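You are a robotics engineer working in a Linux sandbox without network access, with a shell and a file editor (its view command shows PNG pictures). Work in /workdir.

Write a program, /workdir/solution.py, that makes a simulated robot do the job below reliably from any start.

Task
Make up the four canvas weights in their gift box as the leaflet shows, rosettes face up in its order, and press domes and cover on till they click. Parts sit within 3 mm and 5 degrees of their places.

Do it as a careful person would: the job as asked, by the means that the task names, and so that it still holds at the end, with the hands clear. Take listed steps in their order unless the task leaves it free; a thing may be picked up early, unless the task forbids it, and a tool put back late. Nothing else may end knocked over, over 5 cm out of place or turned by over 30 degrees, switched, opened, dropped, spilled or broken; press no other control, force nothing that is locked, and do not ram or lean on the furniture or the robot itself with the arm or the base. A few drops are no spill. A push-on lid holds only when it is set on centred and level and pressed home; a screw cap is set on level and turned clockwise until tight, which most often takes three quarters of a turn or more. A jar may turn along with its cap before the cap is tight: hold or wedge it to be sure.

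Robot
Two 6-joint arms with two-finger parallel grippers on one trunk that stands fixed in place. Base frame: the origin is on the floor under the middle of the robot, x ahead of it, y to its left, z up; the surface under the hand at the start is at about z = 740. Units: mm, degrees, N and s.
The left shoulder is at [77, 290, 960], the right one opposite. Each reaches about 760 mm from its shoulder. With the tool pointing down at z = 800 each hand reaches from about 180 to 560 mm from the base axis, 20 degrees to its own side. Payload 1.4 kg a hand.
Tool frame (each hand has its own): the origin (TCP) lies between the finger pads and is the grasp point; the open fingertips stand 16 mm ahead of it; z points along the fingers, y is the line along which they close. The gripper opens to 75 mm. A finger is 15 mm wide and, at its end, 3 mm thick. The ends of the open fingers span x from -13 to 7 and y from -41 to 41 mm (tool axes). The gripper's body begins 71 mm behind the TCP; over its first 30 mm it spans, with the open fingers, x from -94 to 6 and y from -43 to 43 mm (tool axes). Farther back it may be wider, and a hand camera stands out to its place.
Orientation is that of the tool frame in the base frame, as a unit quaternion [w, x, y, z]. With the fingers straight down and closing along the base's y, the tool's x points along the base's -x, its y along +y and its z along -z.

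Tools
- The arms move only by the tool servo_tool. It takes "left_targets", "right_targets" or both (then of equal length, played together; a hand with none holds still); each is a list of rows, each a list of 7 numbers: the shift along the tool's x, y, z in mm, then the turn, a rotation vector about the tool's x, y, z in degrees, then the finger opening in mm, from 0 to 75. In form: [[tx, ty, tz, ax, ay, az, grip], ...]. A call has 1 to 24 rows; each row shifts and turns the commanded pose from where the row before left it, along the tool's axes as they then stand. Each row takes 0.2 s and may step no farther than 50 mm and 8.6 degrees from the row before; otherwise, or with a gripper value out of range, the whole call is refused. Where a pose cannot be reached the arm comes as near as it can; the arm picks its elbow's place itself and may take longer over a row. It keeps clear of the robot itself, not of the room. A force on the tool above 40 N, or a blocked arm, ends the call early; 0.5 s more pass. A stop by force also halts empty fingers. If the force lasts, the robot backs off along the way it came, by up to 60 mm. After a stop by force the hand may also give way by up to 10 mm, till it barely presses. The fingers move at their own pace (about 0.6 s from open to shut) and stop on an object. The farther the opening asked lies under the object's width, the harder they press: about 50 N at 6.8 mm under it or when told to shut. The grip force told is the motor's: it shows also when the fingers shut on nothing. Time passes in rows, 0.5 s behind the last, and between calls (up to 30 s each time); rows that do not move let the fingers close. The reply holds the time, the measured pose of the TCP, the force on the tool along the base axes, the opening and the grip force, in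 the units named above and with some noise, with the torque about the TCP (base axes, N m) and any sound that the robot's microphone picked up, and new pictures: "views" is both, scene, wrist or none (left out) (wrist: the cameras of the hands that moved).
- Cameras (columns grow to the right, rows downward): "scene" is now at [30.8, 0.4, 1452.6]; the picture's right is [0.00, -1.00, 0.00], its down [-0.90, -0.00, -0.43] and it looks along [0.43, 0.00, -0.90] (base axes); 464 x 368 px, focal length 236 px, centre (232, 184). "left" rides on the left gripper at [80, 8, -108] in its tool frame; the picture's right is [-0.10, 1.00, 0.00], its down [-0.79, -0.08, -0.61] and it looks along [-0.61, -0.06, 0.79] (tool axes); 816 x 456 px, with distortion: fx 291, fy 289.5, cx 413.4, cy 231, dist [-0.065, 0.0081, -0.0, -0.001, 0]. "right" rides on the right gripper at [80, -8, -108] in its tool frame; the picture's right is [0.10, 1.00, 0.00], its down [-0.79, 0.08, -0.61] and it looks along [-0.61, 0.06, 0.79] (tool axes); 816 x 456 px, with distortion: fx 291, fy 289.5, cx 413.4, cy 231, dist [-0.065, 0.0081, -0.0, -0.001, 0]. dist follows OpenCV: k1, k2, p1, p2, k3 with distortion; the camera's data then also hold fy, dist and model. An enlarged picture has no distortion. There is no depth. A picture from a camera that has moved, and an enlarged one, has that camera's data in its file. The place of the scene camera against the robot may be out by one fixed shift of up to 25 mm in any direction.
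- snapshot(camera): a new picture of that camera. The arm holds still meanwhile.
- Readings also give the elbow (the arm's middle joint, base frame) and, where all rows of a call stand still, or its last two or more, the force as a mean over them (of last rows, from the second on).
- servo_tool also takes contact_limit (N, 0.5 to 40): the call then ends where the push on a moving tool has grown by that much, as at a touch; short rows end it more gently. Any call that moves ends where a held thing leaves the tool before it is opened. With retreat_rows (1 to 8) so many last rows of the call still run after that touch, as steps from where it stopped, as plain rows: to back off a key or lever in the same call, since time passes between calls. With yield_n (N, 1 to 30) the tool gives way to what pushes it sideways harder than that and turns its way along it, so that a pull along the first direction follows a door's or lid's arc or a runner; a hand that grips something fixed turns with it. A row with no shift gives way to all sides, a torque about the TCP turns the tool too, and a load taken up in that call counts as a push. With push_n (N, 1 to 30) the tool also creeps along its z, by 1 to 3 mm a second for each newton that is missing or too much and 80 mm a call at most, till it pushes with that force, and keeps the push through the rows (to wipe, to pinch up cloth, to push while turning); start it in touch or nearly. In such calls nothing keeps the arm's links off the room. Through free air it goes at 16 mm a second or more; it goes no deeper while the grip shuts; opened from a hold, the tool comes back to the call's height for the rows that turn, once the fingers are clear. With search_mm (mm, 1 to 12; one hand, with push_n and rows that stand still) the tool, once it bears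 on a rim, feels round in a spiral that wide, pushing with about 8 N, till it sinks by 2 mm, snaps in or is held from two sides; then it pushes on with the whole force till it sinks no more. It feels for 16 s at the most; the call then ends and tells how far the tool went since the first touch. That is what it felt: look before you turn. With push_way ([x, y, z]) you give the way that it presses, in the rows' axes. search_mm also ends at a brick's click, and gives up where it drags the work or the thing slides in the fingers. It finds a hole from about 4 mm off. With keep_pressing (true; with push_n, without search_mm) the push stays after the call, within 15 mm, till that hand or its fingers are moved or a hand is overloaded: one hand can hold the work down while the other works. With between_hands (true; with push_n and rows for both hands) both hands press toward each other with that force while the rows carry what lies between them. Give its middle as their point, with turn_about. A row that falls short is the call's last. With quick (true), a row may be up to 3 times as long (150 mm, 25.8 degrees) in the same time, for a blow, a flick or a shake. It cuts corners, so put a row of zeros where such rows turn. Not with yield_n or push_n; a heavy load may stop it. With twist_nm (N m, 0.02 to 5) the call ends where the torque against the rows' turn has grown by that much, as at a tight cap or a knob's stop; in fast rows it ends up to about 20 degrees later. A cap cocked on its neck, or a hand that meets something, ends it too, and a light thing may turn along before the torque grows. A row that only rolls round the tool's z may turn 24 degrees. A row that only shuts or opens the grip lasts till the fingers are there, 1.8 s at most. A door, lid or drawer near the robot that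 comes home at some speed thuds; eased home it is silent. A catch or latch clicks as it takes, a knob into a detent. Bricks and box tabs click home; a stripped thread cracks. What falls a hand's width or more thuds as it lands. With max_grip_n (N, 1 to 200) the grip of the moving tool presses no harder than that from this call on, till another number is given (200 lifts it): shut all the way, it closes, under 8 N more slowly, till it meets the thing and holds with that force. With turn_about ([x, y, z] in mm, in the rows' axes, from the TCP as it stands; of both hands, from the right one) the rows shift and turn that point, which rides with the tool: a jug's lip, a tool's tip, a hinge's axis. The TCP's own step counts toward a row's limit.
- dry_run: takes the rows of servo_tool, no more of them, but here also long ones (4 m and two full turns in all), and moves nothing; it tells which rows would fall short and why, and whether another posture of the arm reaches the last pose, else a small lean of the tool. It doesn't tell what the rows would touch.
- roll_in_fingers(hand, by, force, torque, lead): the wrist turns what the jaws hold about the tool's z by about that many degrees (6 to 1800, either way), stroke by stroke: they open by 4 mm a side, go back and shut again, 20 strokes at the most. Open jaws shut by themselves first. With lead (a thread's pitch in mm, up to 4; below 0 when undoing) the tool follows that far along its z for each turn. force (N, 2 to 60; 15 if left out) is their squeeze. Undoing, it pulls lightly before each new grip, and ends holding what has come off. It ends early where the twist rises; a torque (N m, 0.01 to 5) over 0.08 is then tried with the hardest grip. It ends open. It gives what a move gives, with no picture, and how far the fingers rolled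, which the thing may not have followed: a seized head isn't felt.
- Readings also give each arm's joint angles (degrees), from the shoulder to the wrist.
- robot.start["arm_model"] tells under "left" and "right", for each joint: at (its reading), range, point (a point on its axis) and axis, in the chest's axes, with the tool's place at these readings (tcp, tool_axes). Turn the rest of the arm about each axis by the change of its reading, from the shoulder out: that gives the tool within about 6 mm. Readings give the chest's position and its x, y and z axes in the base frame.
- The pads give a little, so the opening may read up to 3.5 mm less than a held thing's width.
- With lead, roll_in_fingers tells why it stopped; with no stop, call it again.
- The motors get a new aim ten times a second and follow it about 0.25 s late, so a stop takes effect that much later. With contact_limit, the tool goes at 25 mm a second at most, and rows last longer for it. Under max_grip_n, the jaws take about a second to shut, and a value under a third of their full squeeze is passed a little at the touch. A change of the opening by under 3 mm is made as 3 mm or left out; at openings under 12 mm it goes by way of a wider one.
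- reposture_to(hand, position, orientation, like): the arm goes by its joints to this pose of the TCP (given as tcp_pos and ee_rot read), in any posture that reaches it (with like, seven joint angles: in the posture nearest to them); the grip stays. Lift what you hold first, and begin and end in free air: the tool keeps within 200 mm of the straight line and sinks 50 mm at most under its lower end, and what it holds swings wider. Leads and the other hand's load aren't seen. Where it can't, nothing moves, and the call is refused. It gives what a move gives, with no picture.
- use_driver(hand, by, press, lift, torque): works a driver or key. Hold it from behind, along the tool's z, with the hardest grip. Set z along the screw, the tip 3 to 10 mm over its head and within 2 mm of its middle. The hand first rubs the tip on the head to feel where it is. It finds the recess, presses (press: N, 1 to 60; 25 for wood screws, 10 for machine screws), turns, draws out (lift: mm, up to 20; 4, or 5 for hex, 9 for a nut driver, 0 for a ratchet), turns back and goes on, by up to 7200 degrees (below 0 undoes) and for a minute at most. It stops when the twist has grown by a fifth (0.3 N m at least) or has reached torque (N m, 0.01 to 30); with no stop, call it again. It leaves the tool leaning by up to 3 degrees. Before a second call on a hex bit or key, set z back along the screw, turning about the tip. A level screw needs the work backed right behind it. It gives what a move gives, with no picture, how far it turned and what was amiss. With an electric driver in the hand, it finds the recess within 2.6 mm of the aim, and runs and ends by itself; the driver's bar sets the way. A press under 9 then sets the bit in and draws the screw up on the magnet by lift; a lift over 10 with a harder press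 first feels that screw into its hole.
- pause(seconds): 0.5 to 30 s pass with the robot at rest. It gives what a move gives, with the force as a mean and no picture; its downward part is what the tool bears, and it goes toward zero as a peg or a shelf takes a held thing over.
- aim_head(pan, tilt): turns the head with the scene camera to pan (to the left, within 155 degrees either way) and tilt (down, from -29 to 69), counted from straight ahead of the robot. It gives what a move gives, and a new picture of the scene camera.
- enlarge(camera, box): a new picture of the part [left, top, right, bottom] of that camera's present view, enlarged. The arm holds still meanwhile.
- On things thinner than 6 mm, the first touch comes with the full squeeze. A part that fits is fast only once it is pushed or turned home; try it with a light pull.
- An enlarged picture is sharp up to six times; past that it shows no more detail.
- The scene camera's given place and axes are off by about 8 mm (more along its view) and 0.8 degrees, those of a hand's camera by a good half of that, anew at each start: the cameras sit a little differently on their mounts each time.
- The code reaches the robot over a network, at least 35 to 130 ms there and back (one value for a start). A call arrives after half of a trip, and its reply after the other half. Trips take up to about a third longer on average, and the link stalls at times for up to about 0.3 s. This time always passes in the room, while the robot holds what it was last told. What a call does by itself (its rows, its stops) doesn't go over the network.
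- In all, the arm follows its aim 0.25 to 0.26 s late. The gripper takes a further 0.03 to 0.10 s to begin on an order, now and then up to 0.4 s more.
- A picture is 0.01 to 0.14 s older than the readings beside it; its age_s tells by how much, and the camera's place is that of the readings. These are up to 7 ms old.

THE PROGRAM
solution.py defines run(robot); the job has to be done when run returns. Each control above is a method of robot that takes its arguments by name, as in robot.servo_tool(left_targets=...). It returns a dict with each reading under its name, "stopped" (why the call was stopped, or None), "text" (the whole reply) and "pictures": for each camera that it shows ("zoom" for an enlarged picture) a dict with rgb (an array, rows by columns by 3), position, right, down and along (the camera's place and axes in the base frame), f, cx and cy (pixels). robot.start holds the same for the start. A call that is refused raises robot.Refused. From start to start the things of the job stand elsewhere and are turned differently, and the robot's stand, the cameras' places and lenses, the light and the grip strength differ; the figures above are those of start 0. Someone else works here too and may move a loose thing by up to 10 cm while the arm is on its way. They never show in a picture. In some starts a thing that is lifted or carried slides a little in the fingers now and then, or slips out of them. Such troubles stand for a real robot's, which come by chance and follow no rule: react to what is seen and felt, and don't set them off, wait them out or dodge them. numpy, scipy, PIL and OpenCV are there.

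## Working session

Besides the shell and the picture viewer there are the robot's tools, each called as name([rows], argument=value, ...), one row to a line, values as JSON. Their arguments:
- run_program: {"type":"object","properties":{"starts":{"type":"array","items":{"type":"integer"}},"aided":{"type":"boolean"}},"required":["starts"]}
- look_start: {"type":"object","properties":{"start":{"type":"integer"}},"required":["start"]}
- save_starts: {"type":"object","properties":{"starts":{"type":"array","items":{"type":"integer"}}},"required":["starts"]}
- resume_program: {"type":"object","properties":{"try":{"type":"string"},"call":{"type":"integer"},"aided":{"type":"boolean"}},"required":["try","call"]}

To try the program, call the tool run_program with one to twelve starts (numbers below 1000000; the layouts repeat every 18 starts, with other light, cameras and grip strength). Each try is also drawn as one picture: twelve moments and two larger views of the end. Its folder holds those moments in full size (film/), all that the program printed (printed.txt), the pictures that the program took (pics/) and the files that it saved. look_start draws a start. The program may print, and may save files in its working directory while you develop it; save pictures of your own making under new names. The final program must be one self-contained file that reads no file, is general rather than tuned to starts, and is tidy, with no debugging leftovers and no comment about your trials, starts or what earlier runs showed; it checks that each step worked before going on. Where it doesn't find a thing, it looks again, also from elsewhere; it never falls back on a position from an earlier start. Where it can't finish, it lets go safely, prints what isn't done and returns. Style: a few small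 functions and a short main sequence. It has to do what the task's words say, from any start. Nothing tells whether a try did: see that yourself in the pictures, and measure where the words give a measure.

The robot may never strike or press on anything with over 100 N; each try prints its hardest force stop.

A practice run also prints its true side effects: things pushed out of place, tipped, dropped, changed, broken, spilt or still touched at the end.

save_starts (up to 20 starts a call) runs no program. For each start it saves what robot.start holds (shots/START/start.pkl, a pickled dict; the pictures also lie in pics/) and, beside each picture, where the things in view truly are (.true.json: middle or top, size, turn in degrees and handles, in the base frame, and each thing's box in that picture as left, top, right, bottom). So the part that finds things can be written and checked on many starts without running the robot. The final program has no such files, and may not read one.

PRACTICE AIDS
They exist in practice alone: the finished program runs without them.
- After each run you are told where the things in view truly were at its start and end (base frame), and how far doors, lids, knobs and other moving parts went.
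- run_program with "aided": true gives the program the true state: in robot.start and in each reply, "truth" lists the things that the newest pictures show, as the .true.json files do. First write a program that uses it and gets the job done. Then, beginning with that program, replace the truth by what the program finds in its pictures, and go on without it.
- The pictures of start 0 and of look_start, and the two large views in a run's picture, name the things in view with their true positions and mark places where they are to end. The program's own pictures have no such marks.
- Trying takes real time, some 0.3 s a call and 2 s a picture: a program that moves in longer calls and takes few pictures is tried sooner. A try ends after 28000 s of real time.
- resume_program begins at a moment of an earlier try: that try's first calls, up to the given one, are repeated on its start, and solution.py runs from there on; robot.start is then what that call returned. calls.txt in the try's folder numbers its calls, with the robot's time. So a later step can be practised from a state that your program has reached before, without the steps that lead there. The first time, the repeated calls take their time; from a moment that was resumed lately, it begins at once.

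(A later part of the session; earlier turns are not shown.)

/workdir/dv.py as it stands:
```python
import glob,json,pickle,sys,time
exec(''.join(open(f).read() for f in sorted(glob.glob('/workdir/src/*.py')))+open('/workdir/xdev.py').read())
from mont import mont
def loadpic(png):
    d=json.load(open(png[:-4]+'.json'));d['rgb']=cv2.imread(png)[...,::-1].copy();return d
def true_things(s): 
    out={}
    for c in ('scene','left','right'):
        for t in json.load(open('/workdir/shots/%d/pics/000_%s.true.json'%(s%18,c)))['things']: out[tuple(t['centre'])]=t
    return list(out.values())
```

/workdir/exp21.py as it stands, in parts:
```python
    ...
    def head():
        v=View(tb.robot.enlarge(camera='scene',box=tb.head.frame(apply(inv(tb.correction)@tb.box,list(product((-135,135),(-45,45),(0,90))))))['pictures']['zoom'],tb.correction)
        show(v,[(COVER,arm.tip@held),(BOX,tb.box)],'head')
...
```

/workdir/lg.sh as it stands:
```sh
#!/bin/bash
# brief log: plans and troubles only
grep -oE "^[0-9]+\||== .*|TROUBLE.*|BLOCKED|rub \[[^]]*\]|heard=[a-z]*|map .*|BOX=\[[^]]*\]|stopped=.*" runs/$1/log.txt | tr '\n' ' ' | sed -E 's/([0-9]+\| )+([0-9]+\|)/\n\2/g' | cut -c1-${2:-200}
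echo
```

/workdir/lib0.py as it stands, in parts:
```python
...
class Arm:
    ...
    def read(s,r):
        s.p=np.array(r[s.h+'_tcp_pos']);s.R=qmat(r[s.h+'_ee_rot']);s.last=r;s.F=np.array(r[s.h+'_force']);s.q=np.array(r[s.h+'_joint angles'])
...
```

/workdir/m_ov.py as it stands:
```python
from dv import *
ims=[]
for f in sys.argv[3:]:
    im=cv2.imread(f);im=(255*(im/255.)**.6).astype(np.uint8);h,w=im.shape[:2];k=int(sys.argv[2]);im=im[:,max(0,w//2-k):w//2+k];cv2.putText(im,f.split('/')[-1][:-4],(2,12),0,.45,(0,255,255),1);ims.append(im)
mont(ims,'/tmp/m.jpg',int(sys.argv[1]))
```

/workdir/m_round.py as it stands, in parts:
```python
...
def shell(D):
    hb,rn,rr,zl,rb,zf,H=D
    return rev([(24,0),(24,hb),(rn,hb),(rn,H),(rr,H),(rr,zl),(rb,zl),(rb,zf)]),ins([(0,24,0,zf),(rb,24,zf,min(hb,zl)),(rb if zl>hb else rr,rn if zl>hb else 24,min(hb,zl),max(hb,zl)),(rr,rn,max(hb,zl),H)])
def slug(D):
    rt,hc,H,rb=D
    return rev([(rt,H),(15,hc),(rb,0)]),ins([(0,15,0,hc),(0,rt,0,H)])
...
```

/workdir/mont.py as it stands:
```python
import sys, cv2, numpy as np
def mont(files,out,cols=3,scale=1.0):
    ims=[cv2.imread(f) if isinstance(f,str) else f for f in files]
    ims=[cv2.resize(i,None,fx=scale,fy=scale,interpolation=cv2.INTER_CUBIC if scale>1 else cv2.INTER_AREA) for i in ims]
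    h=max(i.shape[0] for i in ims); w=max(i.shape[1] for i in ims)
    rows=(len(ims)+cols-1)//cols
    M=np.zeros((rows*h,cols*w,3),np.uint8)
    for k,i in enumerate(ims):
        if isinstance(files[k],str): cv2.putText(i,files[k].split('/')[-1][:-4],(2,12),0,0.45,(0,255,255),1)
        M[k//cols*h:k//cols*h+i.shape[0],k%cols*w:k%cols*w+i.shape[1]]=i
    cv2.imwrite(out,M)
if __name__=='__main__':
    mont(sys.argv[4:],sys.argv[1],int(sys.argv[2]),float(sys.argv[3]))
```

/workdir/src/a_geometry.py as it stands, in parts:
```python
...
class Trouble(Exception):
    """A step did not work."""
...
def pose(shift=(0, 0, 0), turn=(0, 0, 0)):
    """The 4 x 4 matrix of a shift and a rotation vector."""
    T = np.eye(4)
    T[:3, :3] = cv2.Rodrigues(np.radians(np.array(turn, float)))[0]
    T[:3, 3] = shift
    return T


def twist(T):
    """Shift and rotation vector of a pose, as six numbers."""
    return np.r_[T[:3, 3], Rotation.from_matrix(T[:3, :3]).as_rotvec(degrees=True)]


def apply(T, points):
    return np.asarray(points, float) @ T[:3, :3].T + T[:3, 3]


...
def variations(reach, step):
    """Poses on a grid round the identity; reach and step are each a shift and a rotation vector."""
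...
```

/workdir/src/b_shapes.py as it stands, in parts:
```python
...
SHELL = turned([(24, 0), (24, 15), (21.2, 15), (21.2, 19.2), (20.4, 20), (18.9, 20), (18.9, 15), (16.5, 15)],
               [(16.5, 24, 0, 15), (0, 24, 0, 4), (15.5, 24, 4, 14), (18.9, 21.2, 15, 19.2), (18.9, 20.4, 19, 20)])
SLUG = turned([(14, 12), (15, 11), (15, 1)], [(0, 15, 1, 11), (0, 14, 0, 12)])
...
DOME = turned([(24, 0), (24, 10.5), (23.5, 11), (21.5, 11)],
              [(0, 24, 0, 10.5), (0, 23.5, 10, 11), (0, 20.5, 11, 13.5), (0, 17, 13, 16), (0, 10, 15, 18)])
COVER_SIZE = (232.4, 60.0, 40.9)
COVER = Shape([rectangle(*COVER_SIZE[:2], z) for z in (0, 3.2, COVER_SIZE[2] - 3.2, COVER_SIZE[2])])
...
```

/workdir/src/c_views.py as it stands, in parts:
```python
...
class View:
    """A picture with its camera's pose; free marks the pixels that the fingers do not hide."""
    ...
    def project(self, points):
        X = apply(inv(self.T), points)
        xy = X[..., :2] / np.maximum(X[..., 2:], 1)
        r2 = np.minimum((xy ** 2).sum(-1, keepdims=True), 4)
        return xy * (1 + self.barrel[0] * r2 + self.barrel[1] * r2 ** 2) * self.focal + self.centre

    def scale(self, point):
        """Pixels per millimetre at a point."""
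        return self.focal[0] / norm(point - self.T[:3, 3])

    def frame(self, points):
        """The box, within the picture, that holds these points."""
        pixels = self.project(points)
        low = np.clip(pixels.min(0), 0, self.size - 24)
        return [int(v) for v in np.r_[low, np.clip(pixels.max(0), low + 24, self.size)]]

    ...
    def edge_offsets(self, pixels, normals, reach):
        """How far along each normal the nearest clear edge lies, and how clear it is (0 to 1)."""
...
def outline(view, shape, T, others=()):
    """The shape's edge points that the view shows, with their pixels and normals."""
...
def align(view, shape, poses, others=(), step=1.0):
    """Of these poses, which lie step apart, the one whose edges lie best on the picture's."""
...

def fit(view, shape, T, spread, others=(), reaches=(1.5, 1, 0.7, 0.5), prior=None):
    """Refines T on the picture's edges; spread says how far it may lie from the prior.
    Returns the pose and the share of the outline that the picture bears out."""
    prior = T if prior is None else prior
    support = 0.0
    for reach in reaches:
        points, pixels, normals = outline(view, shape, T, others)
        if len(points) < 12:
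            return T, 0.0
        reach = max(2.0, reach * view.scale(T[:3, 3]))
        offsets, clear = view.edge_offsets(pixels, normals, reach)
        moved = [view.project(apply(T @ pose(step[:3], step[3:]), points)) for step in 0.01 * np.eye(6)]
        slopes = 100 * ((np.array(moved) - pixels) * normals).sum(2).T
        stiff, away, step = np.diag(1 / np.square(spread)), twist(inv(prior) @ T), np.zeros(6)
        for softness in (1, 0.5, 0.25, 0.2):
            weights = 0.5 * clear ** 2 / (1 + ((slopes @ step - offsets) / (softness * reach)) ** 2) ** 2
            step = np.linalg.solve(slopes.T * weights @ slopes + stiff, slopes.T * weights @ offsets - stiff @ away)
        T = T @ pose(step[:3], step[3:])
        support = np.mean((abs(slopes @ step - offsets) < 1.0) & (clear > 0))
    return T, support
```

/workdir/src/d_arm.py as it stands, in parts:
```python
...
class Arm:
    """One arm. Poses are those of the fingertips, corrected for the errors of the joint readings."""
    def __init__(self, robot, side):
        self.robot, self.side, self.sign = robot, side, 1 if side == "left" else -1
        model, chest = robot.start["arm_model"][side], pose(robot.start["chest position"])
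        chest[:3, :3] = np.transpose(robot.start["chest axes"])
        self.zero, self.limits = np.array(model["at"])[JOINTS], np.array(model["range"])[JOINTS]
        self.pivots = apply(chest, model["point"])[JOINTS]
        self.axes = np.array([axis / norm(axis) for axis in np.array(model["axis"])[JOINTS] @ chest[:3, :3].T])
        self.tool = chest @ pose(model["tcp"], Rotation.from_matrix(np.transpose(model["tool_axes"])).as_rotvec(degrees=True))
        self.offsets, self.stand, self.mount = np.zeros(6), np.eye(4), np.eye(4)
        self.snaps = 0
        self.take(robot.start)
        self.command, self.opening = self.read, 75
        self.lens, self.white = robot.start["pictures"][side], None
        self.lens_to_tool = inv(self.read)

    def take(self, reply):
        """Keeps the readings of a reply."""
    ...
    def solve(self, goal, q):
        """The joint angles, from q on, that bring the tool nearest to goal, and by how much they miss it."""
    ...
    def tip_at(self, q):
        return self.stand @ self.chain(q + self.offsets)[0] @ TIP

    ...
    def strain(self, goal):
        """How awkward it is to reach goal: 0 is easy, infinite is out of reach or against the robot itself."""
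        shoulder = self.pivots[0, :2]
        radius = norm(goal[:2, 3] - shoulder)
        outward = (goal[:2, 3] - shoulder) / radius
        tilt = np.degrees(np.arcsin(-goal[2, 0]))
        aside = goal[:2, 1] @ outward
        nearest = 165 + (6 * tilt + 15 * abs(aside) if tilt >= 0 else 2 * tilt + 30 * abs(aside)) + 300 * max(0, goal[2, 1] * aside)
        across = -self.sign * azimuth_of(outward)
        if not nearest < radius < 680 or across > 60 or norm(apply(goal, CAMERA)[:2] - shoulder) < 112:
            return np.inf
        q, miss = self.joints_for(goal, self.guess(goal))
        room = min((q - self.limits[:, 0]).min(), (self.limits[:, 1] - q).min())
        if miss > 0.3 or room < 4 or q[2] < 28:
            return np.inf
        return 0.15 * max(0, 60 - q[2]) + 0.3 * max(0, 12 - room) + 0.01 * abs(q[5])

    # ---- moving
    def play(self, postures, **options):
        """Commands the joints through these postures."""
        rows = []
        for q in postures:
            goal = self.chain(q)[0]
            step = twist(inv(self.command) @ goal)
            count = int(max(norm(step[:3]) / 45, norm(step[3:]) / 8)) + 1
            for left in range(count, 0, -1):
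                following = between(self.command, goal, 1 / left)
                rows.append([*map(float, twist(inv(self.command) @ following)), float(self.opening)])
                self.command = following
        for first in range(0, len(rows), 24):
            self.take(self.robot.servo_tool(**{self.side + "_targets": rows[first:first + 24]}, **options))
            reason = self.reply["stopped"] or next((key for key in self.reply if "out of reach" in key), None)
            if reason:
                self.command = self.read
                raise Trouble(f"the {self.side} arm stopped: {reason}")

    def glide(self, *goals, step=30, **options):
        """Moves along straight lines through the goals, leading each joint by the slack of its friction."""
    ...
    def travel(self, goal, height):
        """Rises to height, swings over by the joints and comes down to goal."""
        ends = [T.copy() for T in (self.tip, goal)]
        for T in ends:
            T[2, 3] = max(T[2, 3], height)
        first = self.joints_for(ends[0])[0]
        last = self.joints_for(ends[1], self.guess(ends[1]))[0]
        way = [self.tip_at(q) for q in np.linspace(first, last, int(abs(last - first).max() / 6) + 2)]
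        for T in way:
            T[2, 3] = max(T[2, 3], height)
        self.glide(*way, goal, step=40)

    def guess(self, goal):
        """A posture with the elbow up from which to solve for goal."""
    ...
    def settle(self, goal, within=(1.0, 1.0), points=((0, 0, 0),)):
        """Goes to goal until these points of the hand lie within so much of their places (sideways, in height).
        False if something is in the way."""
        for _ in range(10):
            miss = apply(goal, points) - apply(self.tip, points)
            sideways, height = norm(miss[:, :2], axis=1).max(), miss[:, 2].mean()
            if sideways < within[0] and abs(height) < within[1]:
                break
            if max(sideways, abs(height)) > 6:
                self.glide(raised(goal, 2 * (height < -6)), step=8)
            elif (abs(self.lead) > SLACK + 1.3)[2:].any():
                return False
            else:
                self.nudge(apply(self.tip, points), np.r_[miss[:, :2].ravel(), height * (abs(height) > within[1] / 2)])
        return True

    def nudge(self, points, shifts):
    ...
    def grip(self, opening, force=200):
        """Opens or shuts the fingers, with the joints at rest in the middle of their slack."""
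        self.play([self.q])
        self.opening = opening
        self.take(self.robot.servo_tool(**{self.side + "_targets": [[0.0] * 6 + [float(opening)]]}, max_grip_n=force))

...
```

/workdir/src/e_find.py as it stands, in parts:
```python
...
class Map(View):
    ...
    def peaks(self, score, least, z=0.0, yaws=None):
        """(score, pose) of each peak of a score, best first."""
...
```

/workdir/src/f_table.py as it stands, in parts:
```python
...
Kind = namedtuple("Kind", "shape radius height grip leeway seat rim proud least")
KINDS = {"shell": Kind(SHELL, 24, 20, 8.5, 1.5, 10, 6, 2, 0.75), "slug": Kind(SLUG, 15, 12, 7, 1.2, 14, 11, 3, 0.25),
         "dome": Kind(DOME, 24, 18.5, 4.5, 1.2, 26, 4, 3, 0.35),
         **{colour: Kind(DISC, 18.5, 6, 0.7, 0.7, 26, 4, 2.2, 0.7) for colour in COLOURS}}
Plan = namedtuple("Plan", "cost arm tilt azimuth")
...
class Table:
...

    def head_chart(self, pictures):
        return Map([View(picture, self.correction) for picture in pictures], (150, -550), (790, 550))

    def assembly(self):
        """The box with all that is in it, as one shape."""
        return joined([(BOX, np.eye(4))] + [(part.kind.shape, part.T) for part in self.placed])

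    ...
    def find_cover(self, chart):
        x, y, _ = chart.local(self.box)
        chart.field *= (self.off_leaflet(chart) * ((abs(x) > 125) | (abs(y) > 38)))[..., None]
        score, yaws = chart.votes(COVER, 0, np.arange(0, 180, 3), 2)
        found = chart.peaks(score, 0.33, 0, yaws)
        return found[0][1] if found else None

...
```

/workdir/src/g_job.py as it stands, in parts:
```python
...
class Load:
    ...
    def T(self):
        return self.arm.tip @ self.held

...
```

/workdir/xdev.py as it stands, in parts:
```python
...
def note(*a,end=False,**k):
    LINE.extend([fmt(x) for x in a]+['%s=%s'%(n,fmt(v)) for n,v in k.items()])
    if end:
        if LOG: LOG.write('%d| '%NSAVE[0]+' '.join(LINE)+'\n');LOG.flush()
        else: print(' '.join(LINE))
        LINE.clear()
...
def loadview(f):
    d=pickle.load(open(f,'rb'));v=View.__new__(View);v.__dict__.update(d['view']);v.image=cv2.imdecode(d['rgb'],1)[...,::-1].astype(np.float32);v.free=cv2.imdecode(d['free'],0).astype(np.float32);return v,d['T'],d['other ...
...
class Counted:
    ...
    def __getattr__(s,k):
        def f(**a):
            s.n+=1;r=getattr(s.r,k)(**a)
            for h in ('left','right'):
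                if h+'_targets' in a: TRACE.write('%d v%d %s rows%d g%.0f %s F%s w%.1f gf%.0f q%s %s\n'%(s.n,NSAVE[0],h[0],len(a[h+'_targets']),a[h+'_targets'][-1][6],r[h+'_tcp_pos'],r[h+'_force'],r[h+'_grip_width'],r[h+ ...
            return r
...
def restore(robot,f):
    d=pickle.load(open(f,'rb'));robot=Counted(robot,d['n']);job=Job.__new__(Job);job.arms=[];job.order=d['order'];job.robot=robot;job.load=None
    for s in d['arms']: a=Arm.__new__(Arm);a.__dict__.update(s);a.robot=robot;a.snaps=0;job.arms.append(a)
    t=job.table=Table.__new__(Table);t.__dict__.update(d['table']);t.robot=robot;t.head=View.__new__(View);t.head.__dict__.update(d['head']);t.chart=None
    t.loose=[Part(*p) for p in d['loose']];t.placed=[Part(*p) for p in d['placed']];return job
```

```bash
cd /workdir; r=runs/032_start15; grep -E "^(8[0-9]|9[0-9]|10[0-5])\|" $r/log.txt | sed 's/shell=.*s=[0-9.]* //' | cut -c1-200; grep -E " v(89|90|96|97|98) " $r/trace.txt | cut -c1-150; ls -l --time-style=full-iso runs/032_start*/log.txt runs/032_start*/ck*ready*
```

```text
81| loc=[3.3 -0.4 -1.0] z=12.98 sup=0.98 looks=1.00 loc=[-0.1 -0.2 0.6] z=13.63 sup=0.93 looks=0.87 miss=[0.2 -0.4 -1.0] after=[-4.6 -1.5 -6.0] w=35.60
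81| held=[0.3 0.3 0.5 -0.2] sup=0.91 held=[0.0 -0.1 0.2 0.0] sup=0.95 box=0.69 moved=[-1.0 2.2 -0.9] miss=[-4.5 -2.2 18.0]
82| BLOCKED held=[-0.2 -0.3 -0.1 -0.1] sup=1.00 box=0.71 moved=[1.8 -1.4 1.0] miss=[-1.7 0.6 -1.5]
83| held=[-0.1 0.2 0.6 0.1] sup=0.98 box=0.73 moved=[0.4 0.0 -0.4] miss=[-0.7 0.3 0.5]
84| box=0.75 moved=[-1.5 1.2 -0.7] RES [-0.6 0.7 1.0 -0.6 -1.7] 0.62 0.75 RES [-1.3 1.4 2.5 7.8 6.0] 0.97 1.00
85| rub [3.7 3.2 0.0] [0.3 -1.8 -2.2] [-1.2 -2.4 6.8]
85| box=0.72 moved=[-0.8 0.8 0.4] RES [-0.1 -0.1 0.4 -0.3 -0.8] 0.97 1.00 RES [-1.0 -0.1 1.2 0.8 -0.4] 0.92 1.00
86| == dome -84 right 0.15 0 -5
89| loc=[0.5 -2.3 -1.0] z=-0.98 sup=0.89 looks=0.90 loc=[0.1 1.7 1.4] z=0.41 sup=0.93 looks=0.75 loc=[-0.6 0.3 0.2] z=0.62 sup=0.92 looks=0.76 miss=[-0.5 -0.9 0.2] after=[-0.8 -1.7 -0.2] w=46.70
89| held=[0.8 -0.1 0.1 0.1] sup=0.90 held=[0.1 -0.0 0.1 0.1] sup=0.88 box=0.60 moved=[-0.1 -0.2 -0.2] miss=[-5.9 -0.0 16.6]
90| BLOCKED held=[-0.7 0.5 0.6 -1.2] sup=0.88 box=0.61 moved=[1.8 1.7 -2.0] miss=[-4.4 -4.1 6.5]
91| BLOCKED held=[0.1 -0.2 0.1 -0.1] sup=0.93 box=0.64 moved=[-1.4 -1.5 1.6] miss=[-2.4 -0.1 2.1]
92| held=[0.1 -0.0 0.2 0.0] sup=0.92 box=0.65 moved=[-0.4 -0.3 0.5] miss=[0.7 0.2 -0.2]
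93| box=0.76 moved=[0.7 -3.1 -0.0] RES [0.3 1.0 -0.3 0.6 -1.5] 0.70 1.00 RES [-0.4 1.4 0.8 -0.4 -0.4] 0.83 0.98
94| 8 11.60 11 12.70 14 17.90 heard=snap 17 19.70 [-4.5 -1.2 -4.6]
94| == dome -28 right 0.34 0 -3
96| loc=[-1.4 -1.6 -0.0] z=-0.02 sup=0.91 looks=0.98 loc=[0.3 2.0 0.4] z=0.41 sup=0.89 looks=0.88 miss=[-0.2 -1.9 0.2] after=[-2.4 -2.4 -0.6] w=47.10
96| held=[0.1 -0.1 -0.1 0.1] sup=0.89 held=[-0.1 0.3 0.1 0.4] sup=0.86 box=0.72 moved=[-0.7 1.9 0.6] miss=[-5.0 1.1 14.2]
97| BLOCKED held=[0.2 0.0 0.1 0.0] sup=0.86 box=0.70 moved=[2.1 -1.8 0.7] miss=[-3.6 0.3 8.6]
98| BLOCKED held=[-0.5 0.0 -0.1 -0.1] sup=0.87 box=0.66 moved=[-0.1 -0.3 -0.2] miss=[-3.1 -2.9 2.3]
99| BLOCKED held=[-0.3 0.2 0.1 0.1] sup=0.88 box=0.67 moved=[-0.5 -0.5 -0.4] miss=[-2.6 -2.6 9.4]
100| BLOCKED held=[1.9 0.1 2.6 -2.1] sup=0.91 box=0.70 moved=[-0.2 2.0 1.1] miss=[-5.7 -4.6 8.9]
101| BLOCKED held=[-0.4 -0.7 -0.3 0.3] sup=0.92 box=0.74 moved=[-0.9 0.5 -0.2] miss=[-2.1 -3.0 7.8]
102| BLOCKED held=[-1.0 0.2 -1.4 0.5] sup=0.89 box=0.73 moved=[-0.4 -0.6 -0.2] miss=[-1.2 -1.8 2.7]
103| held=[-0.1 0.2 0.1 0.1] sup=0.92 box=0.72 moved=[-0.2 0.4 -0.4] miss=[-0.3 -0.8 -0.0]
104| box=0.70 moved=[0.8 -2.2 -0.0] RES [0.4 -0.5 -1.2 -0.3 0.6] 0.46 0.04 RES [-5.3 4.3 -0.9 -16.1 -15.8] 0.71 0.65
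105| rub [6.6 7.2 0.0] [-1.6 1.7 3.3] [-2.8 -2.7 6.8]
105| box=0.69 moved=[0.2 0.0 -0.4] RES [0.5 -0.5 0.5 -2.4 -3.2] 0.46 0.07 RES [-5.2 4.1 -0.7 -16.0 -15.9] 0.71 0.67
509 v89 r rows1 g66 [455.4, -327.2, 759.9] F[0.6, 0.2, 0.0] w66.0 gf0 q[-4.7, 50.7, 0.0, 83.4, 46.3, 88.6, 1.5] 
510 v89 r rows1 g0 [455.3, -327.4, 759.9] F[1.4, 0.8, 0.5] w46.7 gf17 q[-4.8, 50.7, 0.0, 83.4, 46.3, 88.6, 1.4] 
511 v89 r rows4 g0 [453.7, -325.9, 774.0] F[-0.2, -1.0, -0.7] w46.7 gf17 q[-4.5, 48.8, 0.0, 83.4, 48.2, 88.7, 1.4] 
513 v89 r rows17 g0 [403.7, -71.8, 809.3] F[0.5, -0.3, 0.0] w46.7 gf17 q[34.0, 48.8, 0.0, 74.4, 57.0, 87.7, -13.0] 
515 v90 r rows2 g0 [408.1, -72.8, 796.4] F[-1.4, -0.6, 0.1] w46.7 gf18 q[33.7, 50.3, 0.0, 74.8, 54.8, 88.0, -13.0] 
516 v90 r rows2 g0 [412.1, -70.8, 793.8] F[-1.1, -0.5, 0.5] w46.7 gf18 q[33.7, 50.5, 0.0, 74.8, 53.5, 88.1, -13.0] 
517 v90 r rows2 g0 [411.2, -70.9, 791.4] F[1.2, 0.1, 0.0] w46.7 gf18 q[33.7, 50.6, 0.0, 75.3, 53.1, 88.0, -12.9] 
518 v90 r rows2 g0 [409.8, -72.1, 790.9] F[-1.2, -0.9, -0.9] w46.7 gf18 q[33.7, 50.6, 0.0, 75.4, 53.3, 88.0, -12.9] 
519 v90 r rows2 g0 [408.8, -72.6, 790.9] F[-1.1, -0.5, 0.9] w46.7 gf17 q[33.7, 50.6, 0.0, 75.4, 53.6, 88.0, -12.9] 
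520 v90 r rows2 g0 [408.1, -73.0, 791.5] F[-0.9, -0.2, -0.5] w46.7 gf18 q[33.7, 50.6, 0.0, 75.4, 53.8, 88.0, -12.9] 
521 v90 r rows1 g0 [407.4, -74.1, 797.2] F[2.9, 2.0, -0.3] w46.7 gf18 q[33.6, 49.5, 0.0, 75.9, 54.0, 87.9, -12.9] 
563 v96 r rows1 g66 [367.7, -312.7, 759.4] F[1.1, 0.0, -1.0] w65.5 gf0 q[-3.2, 35.0, 0.0, 113.1, 31.7, 88.7, 1.3] 
564 v96 r rows1 g0 [367.1, -312.6, 759.0] F[2.0, -0.7, -0.1] w47.1 gf16 q[-3.2, 34.9, 0.0, 113.4, 31.6, 88.7, 1.2] 
565 v96 r rows4 g0 [367.4, -308.5, 774.5] F[-1.4, -0.7, -1.7] w47.1 gf16 q[-2.6, 32.8, 0.0, 112.6, 34.7, 88.5, 1.6] 
567 v96 r rows21 g0 [406.0, -17.5, 807.4] F[1.4, 0.9, -0.2] w47.1 gf16 q[40.9, 55.9, 0.0, 61.5, 62.2, 87.6, -27.3] 
569 v97 r rows2 g0 [411.4, -17.7, 798.7] F[-0.1, 1.1, 0.6] w47.1 gf16 q[40.7, 56.3, 0.0, 62.7, 59.5, 88.1, -27.2] 
570 v97 r rows1 g0 [409.0, -20.2, 803.2] F[3.3, 1.9, -1.3] w47.1 gf16 q[40.6, 55.1, 0.0, 63.8, 59.6, 88.1, -27.3] 
572 v98 r rows1 g0 [410.4, -19.9, 799.9] F[-3.3, -2.4, 0.0] w47.1 gf16 q[40.4, 56.5, 0.0, 62.0, 60.7, 87.7, -27.5] 
573 v98 r rows2 g0 [411.8, -20.6, 793.0] F[1.6, 3.2, 0.3] w47.1 gf16 q[40.3, 56.6, 0.0, 63.3, 58.8, 87.8, -27.9] 
574 v98 r rows2 g0 [411.8, -21.1, 792.5] F[-1.2, -1.0, 0.2] w47.1 gf16 q[40.3, 56.7, 0.0, 63.4, 58.8, 87.8, -27.9] 
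575 v98 r rows1 g0 [409.8, -23.1, 797.8] F[1.8, 2.1, -0.7] w47.1 gf16 q[40.2, 55.4, 0.0, 64.6, 58.8, 87.8, -28.0] 
-rw-r--r-- 1 agent agent 4973490 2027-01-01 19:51:11.583021503 +0000 runs/032_start15/ck0051_ready.pkl
-rw-r--r-- 1 agent agent   21153 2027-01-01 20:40:24.666075562 +0000 runs/032_start15/log.txt
-rw-r--r-- 1 agent agent 4973490 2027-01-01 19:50:54.741111467 +0000 runs/032_start19/ck0043_ready.pkl
-rw-r--r-- 1 agent agent    4626 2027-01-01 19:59:24.269971787 +0000 runs/032_start19/log.txt
-rw-r--r-- 1 agent agent 4973490 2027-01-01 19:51:05.059163327 +0000 runs/032_start30/ck0051_ready.pkl
-rw-r--r-- 1 agent agent    6911 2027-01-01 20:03:09.741981297 +0000 runs/032_start30/log.txt
```

```bash
cd /workdir; for r in runs/032_start15 runs/032_start30; do grep -oE "== [a-z]+ -?[0-9]+ [a-z]+|miss=\[[^]]*\] after=\[[^]]*\]|rub|heard" $r/log.txt | tr '\n' ' ' | sed 's/==/\n==/g' | head -17; done; r=runs/032_start15; grep -E " v(81) " $r/trace.txt | cut -c1-150; grep -vE "\] $" $r/trace.txt | cut -c1-20,110-250 | head
```

```text
== shell -84 right miss=[-1.4 0.4 -1.1] after=[-1.2 0.3 -0.9] 
== shell -28 left miss=[0.6 -1.6 -0.3] after=[0.7 -1.9 -0.2] 
== shell 28 left miss=[1.2 -0.3 -1.2] after=[1.1 -0.4 -1.1] 
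== shell 84 left miss=[-0.9 1.2 -1.2] after=[-1.1 1.4 -1.0] 
== slug -84 right miss=[0.5 0.6 0.1] after=[0.3 0.8 0.1] 
== slug -28 left miss=[0.9 -0.7 1.1] after=[0.7 0.3 1.3] 
== slug 28 left miss=[0.2 0.7 -0.9] after=[-0.2 1.8 -0.3] 
== slug 84 left miss=[-1.0 0.9 -0.7] after=[-1.2 0.8 -0.5] 
== blue -84 right miss=[-0.2 1.9 -0.8] after=[-1.3 2.2 -1.6] 
== green -28 right miss=[-1.6 0.0 -0.7] after=[-3.8 0.7 -2.9] rub 
== yellow 28 right miss=[0.2 -1.7 -0.9] after=[-4.4 -3.9 -4.9] 
== red 84 right miss=[0.2 -0.4 -1.0] after=[-4.6 -1.5 -6.0] rub 
== dome -84 right miss=[-0.5 -0.9 0.2] after=[-0.8 -1.7 -0.2] heard 
== dome -28 right miss=[-0.2 -1.9 0.2] after=[-2.4 -2.4 -0.6] rub rub rub rub rub rub rub 
== dome -28 right miss=[0.1 0.1 -0.1] after=[-1.5 -1.3 -1.7] rub rub rub rub rub rub rub rub rub rub 
== dome -28 right miss=[-0.3 -0.2 -0.8] after=[-1.4 -1.4 -2.2] rub rub rub rub rub 

== shell -84 left miss=[0.3 -0.7 -1.1] after=[0.4 -0.9 -0.7] 
== shell -28 left miss=[-1.4 1.0 -0.3] after=[-1.4 1.1 -0.1] 
== shell 28 left miss=[0.2 2.2 -1.4] after=[1.3 2.3 0.2] 
== shell 84 left miss=[1.9 1.0 -1.0] after=[2.4 1.3 -0.9] 
== slug -84 left 
== slug -84 left 
== slug -84 left 
== slug -84 left 
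== slug -84 left 
== slug -84 left 
== slug -84 left 
== slug -84 left 
== slug -84 left 
== slug -84 left 
== slug -84 left 
== slug -84 left 463 v81 r rows1 g55 [558.1, -165.4, 763.5] F[3.4, 1.5, 0.2] w54.7 gf0 q[14.3, 57.5, 0.0, 69.1, 33.4, 87.7, 1.0] 
464 v81 r rows1 g0 [557.9, -165.5, 763.3] F[3.0, 0.9, 0.1] w35.6 gf17 q[14.3, 57.5, 0.0, 69.1, 33.4, 87.7, 1.0] 
465 v81 r rows5 g0 [557.8, -164.5, 781.5] F[-1.5, -1.2, -1.4] w35.6 gf17 q[14.6, 56.4, 0.0, 66.8, 37.5, 88.3, 0.7] 
467 v81 r rows14 g0 [404.7, 86.3, 809.3] F[-1.3, -0.5, 1.9] w35.6 gf17 q[47.2, 54.0, 0.0, 64.7, 41.4, 86.9, 0.2] 
546 v94 r rows3 g12 13.4] {'heard': 'snap'}
```

```bash
cd /workdir; grep -E "^(3[7-9]|4[0-2])\|" runs/032_start30/log.txt | cut -c1-200; a=runs/032_start19; b=runs/032_start30; python3 m_ov.py 3 230 $a/v009_shell.jpg $a/v010_shell.jpg $b/v038_slug.jpg $b/v039_slug.jpg $b/v040_slug.jpg $b/v041_slug.jpg
```

```text
37| == slug -84 left 1.76 0 -107
38| loc=[3.0 5.1 -1.1] z=-1.10 sup=0.89 looks=0.14 TROUBLE the slug part is not where it was
38| BOX=[-2.5 1.9 -0.5] map re519,-220 ye448,-150 gr518,-149 bl449,-220 do315,-160 do325,-308 do354,-237 do599,-273 sl370,204 sl464,245 sl569,304 sl627,294
38| == slug -84 left 1.86 0 -107
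40| loc=[2.1 3.1 -1.2] z=-1.16 sup=0.77 looks=0.92 loc=[-0.3 0.2 0.9] z=-0.30 sup=0.87 looks=0.04 TROUBLE the slug part is not where it was
40| BOX=[-2.5 1.9 -0.6] map re519,-220 ye448,-150 gr518,-149 bl449,-220 do315,-160 do325,-308 do354,-237 do599,-273 sl370,204 sl464,245 sl569,304 sl627,294
40| == slug -84 left 1.86 0 -107
42| loc=[2.7 2.5 -0.3] z=-0.29 sup=0.86 looks=0.93 loc=[-0.6 2.9 0.4] z=0.08 sup=0.94 looks=0.34 TROUBLE the slug part is not where it was
42| BOX=[-2.5 1.9 -0.5] map re519,-220 ye448,-150 gr518,-149 bl449,-220 do315,-160 do325,-308 do354,-237 do599,-273 sl370,204 sl464,245 sl569,304 sl627,294
42| == slug -84 left 1.86 0 -107
```

View /tmp/m.jpg

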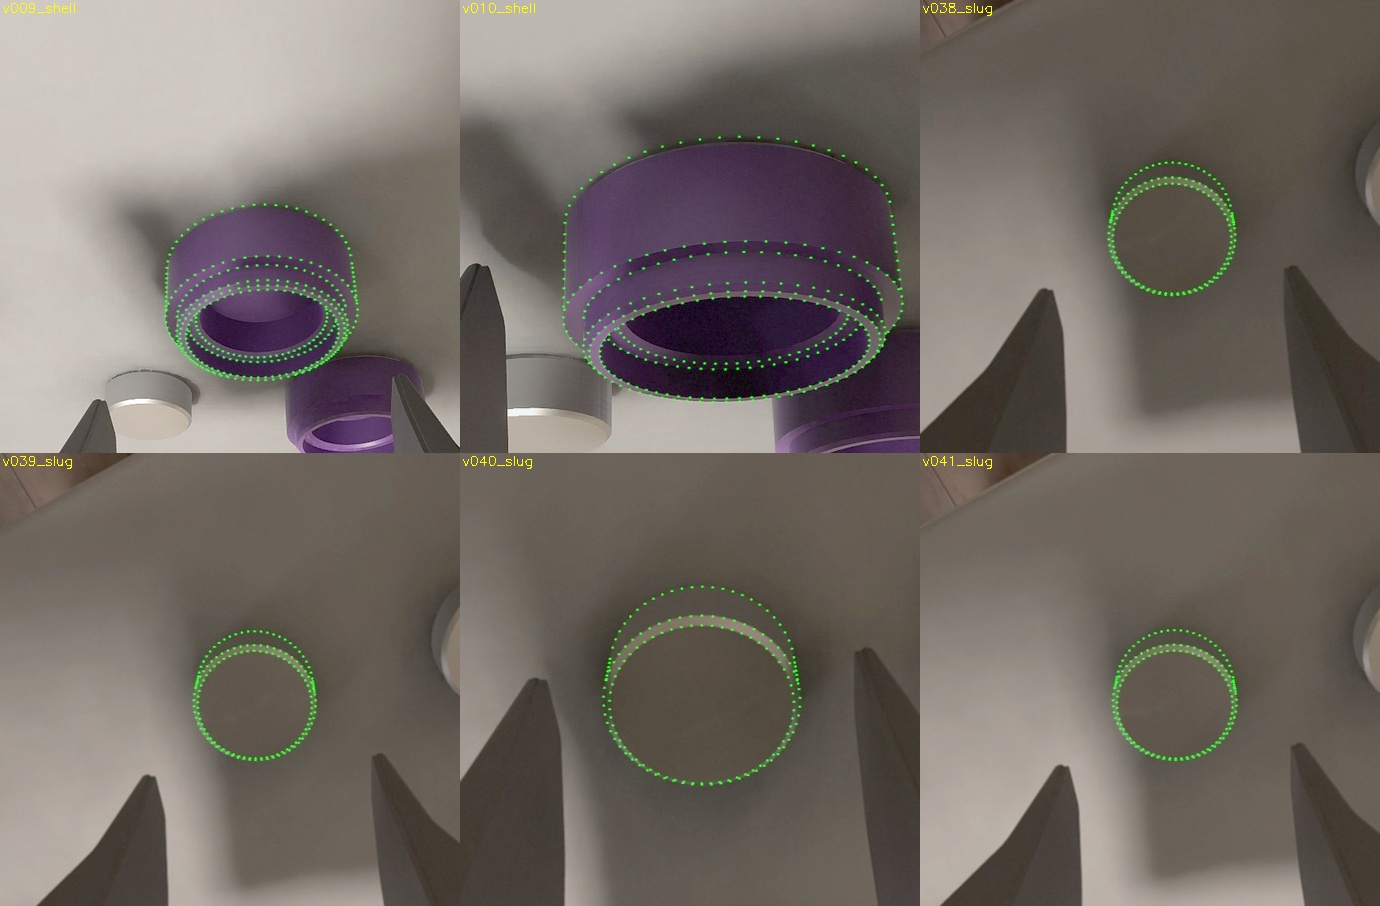

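```bash
cd /workdir; ls -l --time-style=full-iso runs/032_start15/ck* runs/032_start30/ck* | awk '{print $7,$9}'; cat > m_false.py <<'E'
from dv import *
def strength(v,S,T):
    p,px,n=outline(v,S,T)
    if len(p)<12: return 0,0
    o,c=v.edge_offsets(px,n,max(2,.5*v.scale(T[:3,3])));return np.mean((abs(o)<1)&(c>0)),np.mean((abs(o)<1)*np.minimum(1,c/.6))
for pat,S in (('slug',SLUG),('shell',SHELL),('dome',DOME)):
  fs=sorted(glob.glob('runs/032_start*/v*_%s.pkl'%pat));out=[]
  for f in fs[::max(1,len(fs)//9)]:
    v,Ts,_=loadview(f);T=Ts[0];F=pose(v.T[:3,0]*(-45 if v.project(T[:3,3])[0]>400 else 45)*(1 if pat=='slug' else 1.3))@T;F[2,3]=740
    F=align(v,S,F@variations((6,6,3,0,0,0),1));F,s=fit(v,S,F,(3,3,1.5,.3,.3,.01))
    out.append('%.2f/%.2f~%.2f/%.2f'%(*strength(v,S,T),*strength(v,S,F)))
  print(pat,*out)
E
python3 m_false.py
```

```text
19:51:11.583021503 runs/032_start15/ck0051_ready.pkl
19:53:54.560791854 runs/032_start15/ck0163_shell.pkl
19:58:10.896503509 runs/032_start15/ck0310_slug.pkl
20:03:25.798973295 runs/032_start15/ck0498_disc.pkl
19:51:05.059163327 runs/032_start30/ck0051_ready.pkl
19:54:00.075428698 runs/032_start30/ck0176_shell.pkl
slug 0.77/0.74~0.30/0.20 0.80/0.77~0.07/0.06 0.79/0.77~0.02/0.01 0.80/0.77~0.06/0.03 0.94/0.93~0.05/0.04 0.87/0.84~0.09/0.05 0.91/0.90~0.05/0.03 0.90/0.87~0.07/0.04 0.93/0.93~0.05/0.04 0.80/0.78~0.10/0.05 0.91/0.91~0.08/0.06
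shell 0.84/0.83~0.31/0.20 0.81/0.81~0.05/0.03 0.91/0.89~0.13/0.10 0.91/0.90~0.07/0.06 0.88/0.86~0.10/0.09 0.92/0.90~0.07/0.06 0.90/0.88~0.12/0.10 0.89/0.87~0.11/0.09 0.85/0.84~0.11/0.10 0.86/0.85~0.08/0.07
dome 0.86/0.86~0.10/0.06 0.91/0.91~0.19/0.10 0.90/0.90~0.31/0.17 0.90/0.89~0.11/0.09 0.87/0.87~0.31/0.21 0.85/0.85~0.14/0.12 0.95/0.94~0.12/0.09 0.91/0.91~0.13/0.10 0.89/0.89~0.13/0.11 0.88/0.88~0.35/0.24 0.91/0.90~0.31/0.21
```

```bash
cd /workdir
python3 - <<'E'
p='src/c_views.py';s=open(p).read()
a=s.index("def fit(view")
s=s[:a]+'''def edge_misses(view, shape, T, others, reach):
    """For each edge point shown: how its pixel moves with T, how far the picture's edge is, how clear, and the reach in pixels."""
    points, pixels, normals = outline(view, shape, T, others)
    if len(points) < 12:
        return np.zeros((0, 9))
    reach = max(2.0, reach * view.scale(T[:3, 3]))
    moved = [view.project(apply(T @ pose(step[:3], step[3:]), points)) for step in 0.01 * np.eye(6)]
    slopes = 100 * ((np.array(moved) - pixels) * normals).sum(2).T
    return np.column_stack([slopes, *view.edge_offsets(pixels, normals, reach), np.full(len(points), reach)])


def fit(views, shape, T, spread, others=(), reaches=(1.5, 1, 0.7, 0.5)):
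    """Refines T on the edges in one view or several; spread says how far it may move.
    Returns the pose and the share of the outline that the pictures bear out."""
    prior, support = T, 0.0
    for reach in reaches:
        misses = np.vstack([edge_misses(view, shape, T, others, reach) for view in np.atleast_1d(views)])
        if not len(misses):
            return T, 0.0
        slopes, (offsets, clear, span) = misses[:, :6], misses[:, 6:].T
        stiff, away, step = np.diag(1 / np.square(spread)), twist(inv(prior) @ T), np.zeros(6)
        for softness in (1, 0.5, 0.25, 0.2):
            weights = 0.5 * clear ** 2 / (1 + ((slopes @ step - offsets) / (softness * span)) ** 2) ** 2
            step = np.linalg.solve(slopes.T * weights @ slopes + stiff, slopes.T * weights @ offsets - stiff @ away)
        T = T @ pose(step[:3], step[3:])
        support = np.mean((abs(slopes @ step - offsets) < 1.0) & (clear > 0))
    return T, support
'''
open(p,'w').write(s)

p='src/d_arm.py';s=open(p).read()
s=s.replace("self.snaps = 0\n","self.snaps, self.shunned = 0, []\n")
s=s.replace('''        return 0.15 * max(0, 60 - q[2]) + 0.3 * max(0, 12 - room) + 0.01 * abs(q[5])
''','''        failures = sum(norm(twist(inv(T) @ goal) / (60, 60, 60, 7, 7, 25)) < 1 for T in self.shunned)
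        return 0.15 * max(0, 60 - q[2]) + 0.3 * max(0, 12 - room) + 0.01 * abs(q[5]) + 4 * failures
''')
s=s.replace('''        """How awkward it is to reach goal: 0 is easy, infinite is out of reach or against the robot itself."""''',
'''        """How awkward it is to reach goal: 0 is easy, infinite is out of reach or against the robot itself.
        Poses near those in which a step has failed count as harder."""''')
s=s.replace('''                self.command = self.read
                raise Trouble(f"the {self.side} arm stopped: {reason}")
''','''                self.shunned.append(self.tip_at(postures[-1]))
                self.anchor(self.read)
                raise Trouble(f"the {self.side} arm stopped: {reason}")

    def anchor(self, command):
        """Commands a pose close by outright, since the steps of the rows add up to an error."""
        self.command = command
        orientation = np.roll(Rotation.from_matrix(command[:3, :3]).as_quat(), 1)
        try:
            self.take(self.robot.reposture_to(hand=self.side, position=command[:3, 3].tolist(), orientation=orientation.tolist(),
                                              like=self.reply[self.side + "_joint angles"]))
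        except self.robot.Refused as refusal:
            note("REFUSED", refusal)  #D
            pass
''')
s=s.replace('''        self.glide(*way, goal, step=40)
''','''        self.glide(*way, goal, step=40)
        self.anchor(self.command)
''')
s=s.replace("        self.play([self.q])\n","        self.anchor(self.read)\n")
s=s.replace('''            if sideways < within[0] and abs(height) < within[1]:
                break
''','''            if sideways < within[0] and abs(height) < within[1]:
                return True
''').replace('''* (abs(height) > within[1] / 2)])
        return True
''','''* (abs(height) > within[1] / 2)])
        return max(sideways, abs(height)) < 3
''')
open(p,'w').write(s)

p='src/f_table.py';s=open(p).read()
s=s.replace('''         **{colour: Kind''','''         "cover": Kind(COVER, 30, COVER_SIZE[2], 45, 2, 8, 8, 3, 0.33),
         **{colour: Kind''')
s=s.replace("chart.peaks(score, 0.33, 0, yaws)",'chart.peaks(score, KINDS["cover"].least, 0, yaws)')
s=s.replace('''    def head_chart(self''','''    def head_view(self):
        """The head camera's picture of the box and what is above it, its pose set right by the box."""
        corners = apply(inv(self.correction) @ self.box, list(product((-130, 130), (-42, 42), (0, 85))))
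        view = View(self.robot.enlarge(camera="scene", box=self.head.frame(corners))["pictures"]["zoom"], self.correction)
        shape = self.assembly()
        seen = align(view, shape, self.box @ variations((9, 9, 0, 0, 0, 2), (1, 1, 1, 1, 1, 0.5)))
        seen, support = fit(view, shape, seen, (5, 5, 2, 0.1, 0.1, 1))
        note(head=support, by=twist(inv(self.box) @ seen))  #D
        view.T = self.box @ inv(seen) @ view.T
        return view

    def head_chart(self''')
open(p,'w').write(s)

p='xdev.py';s=open(p).read()
s=s.replace("a.snaps=0;","a.snaps=0;a.shunned=[];a.reply=robot.start;")
s=s.replace("                if h+'_targets' in a:","                if a.get('hand')==h: a[h+'_targets']=[[-1]*7]\n                if h+'_targets' in a:")
open(p,'w').write(s)
E
sed -n '/^    def recover/,$p' src/g_job.py > /tmp/old_tail.py; sed -i '/^    def recover/,$d' src/g_job.py; tail -25 src/g_job.py
```

```text
            before, seen = seen, box_on_chart(chart, BOX, seen)
            if done and norm(apply(seen, BOX.points) - apply(before, BOX.points), axis=1).max() < 3:
                table.correction = level(table.box) @ inv(level(seen))
                return self.map_table(table.head_chart(pictures))
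        raise Trouble("the hands' cameras do not make out the box")

    def map_table(self, chart):
        table = self.table
        table.chart = chart
        table.find_leaflet(chart)
        table.loose = table.find_parts(chart)
        table.cover = table.find_cover(chart)
        note("map", " ".join("%s%d,%d" % (p.name[:2], *p.T[:2, 3]) for p in table.loose), end=True)  #D

    def survey(self):
        """Maps the table anew with the arms out of the way."""
        table = self.table
        self.use(None)
        chart = table.head_chart(table.head_pictures())
        seen = box_on_chart(chart, table.assembly(), table.box)
        note(BOX=(seen - table.box)[:3, 3])  #D
        if norm(apply(seen, BOX.points) - apply(table.box, BOX.points), axis=1).max() > 5:
            table.box = level(seen, TABLE)
        self.map_table(chart)
```

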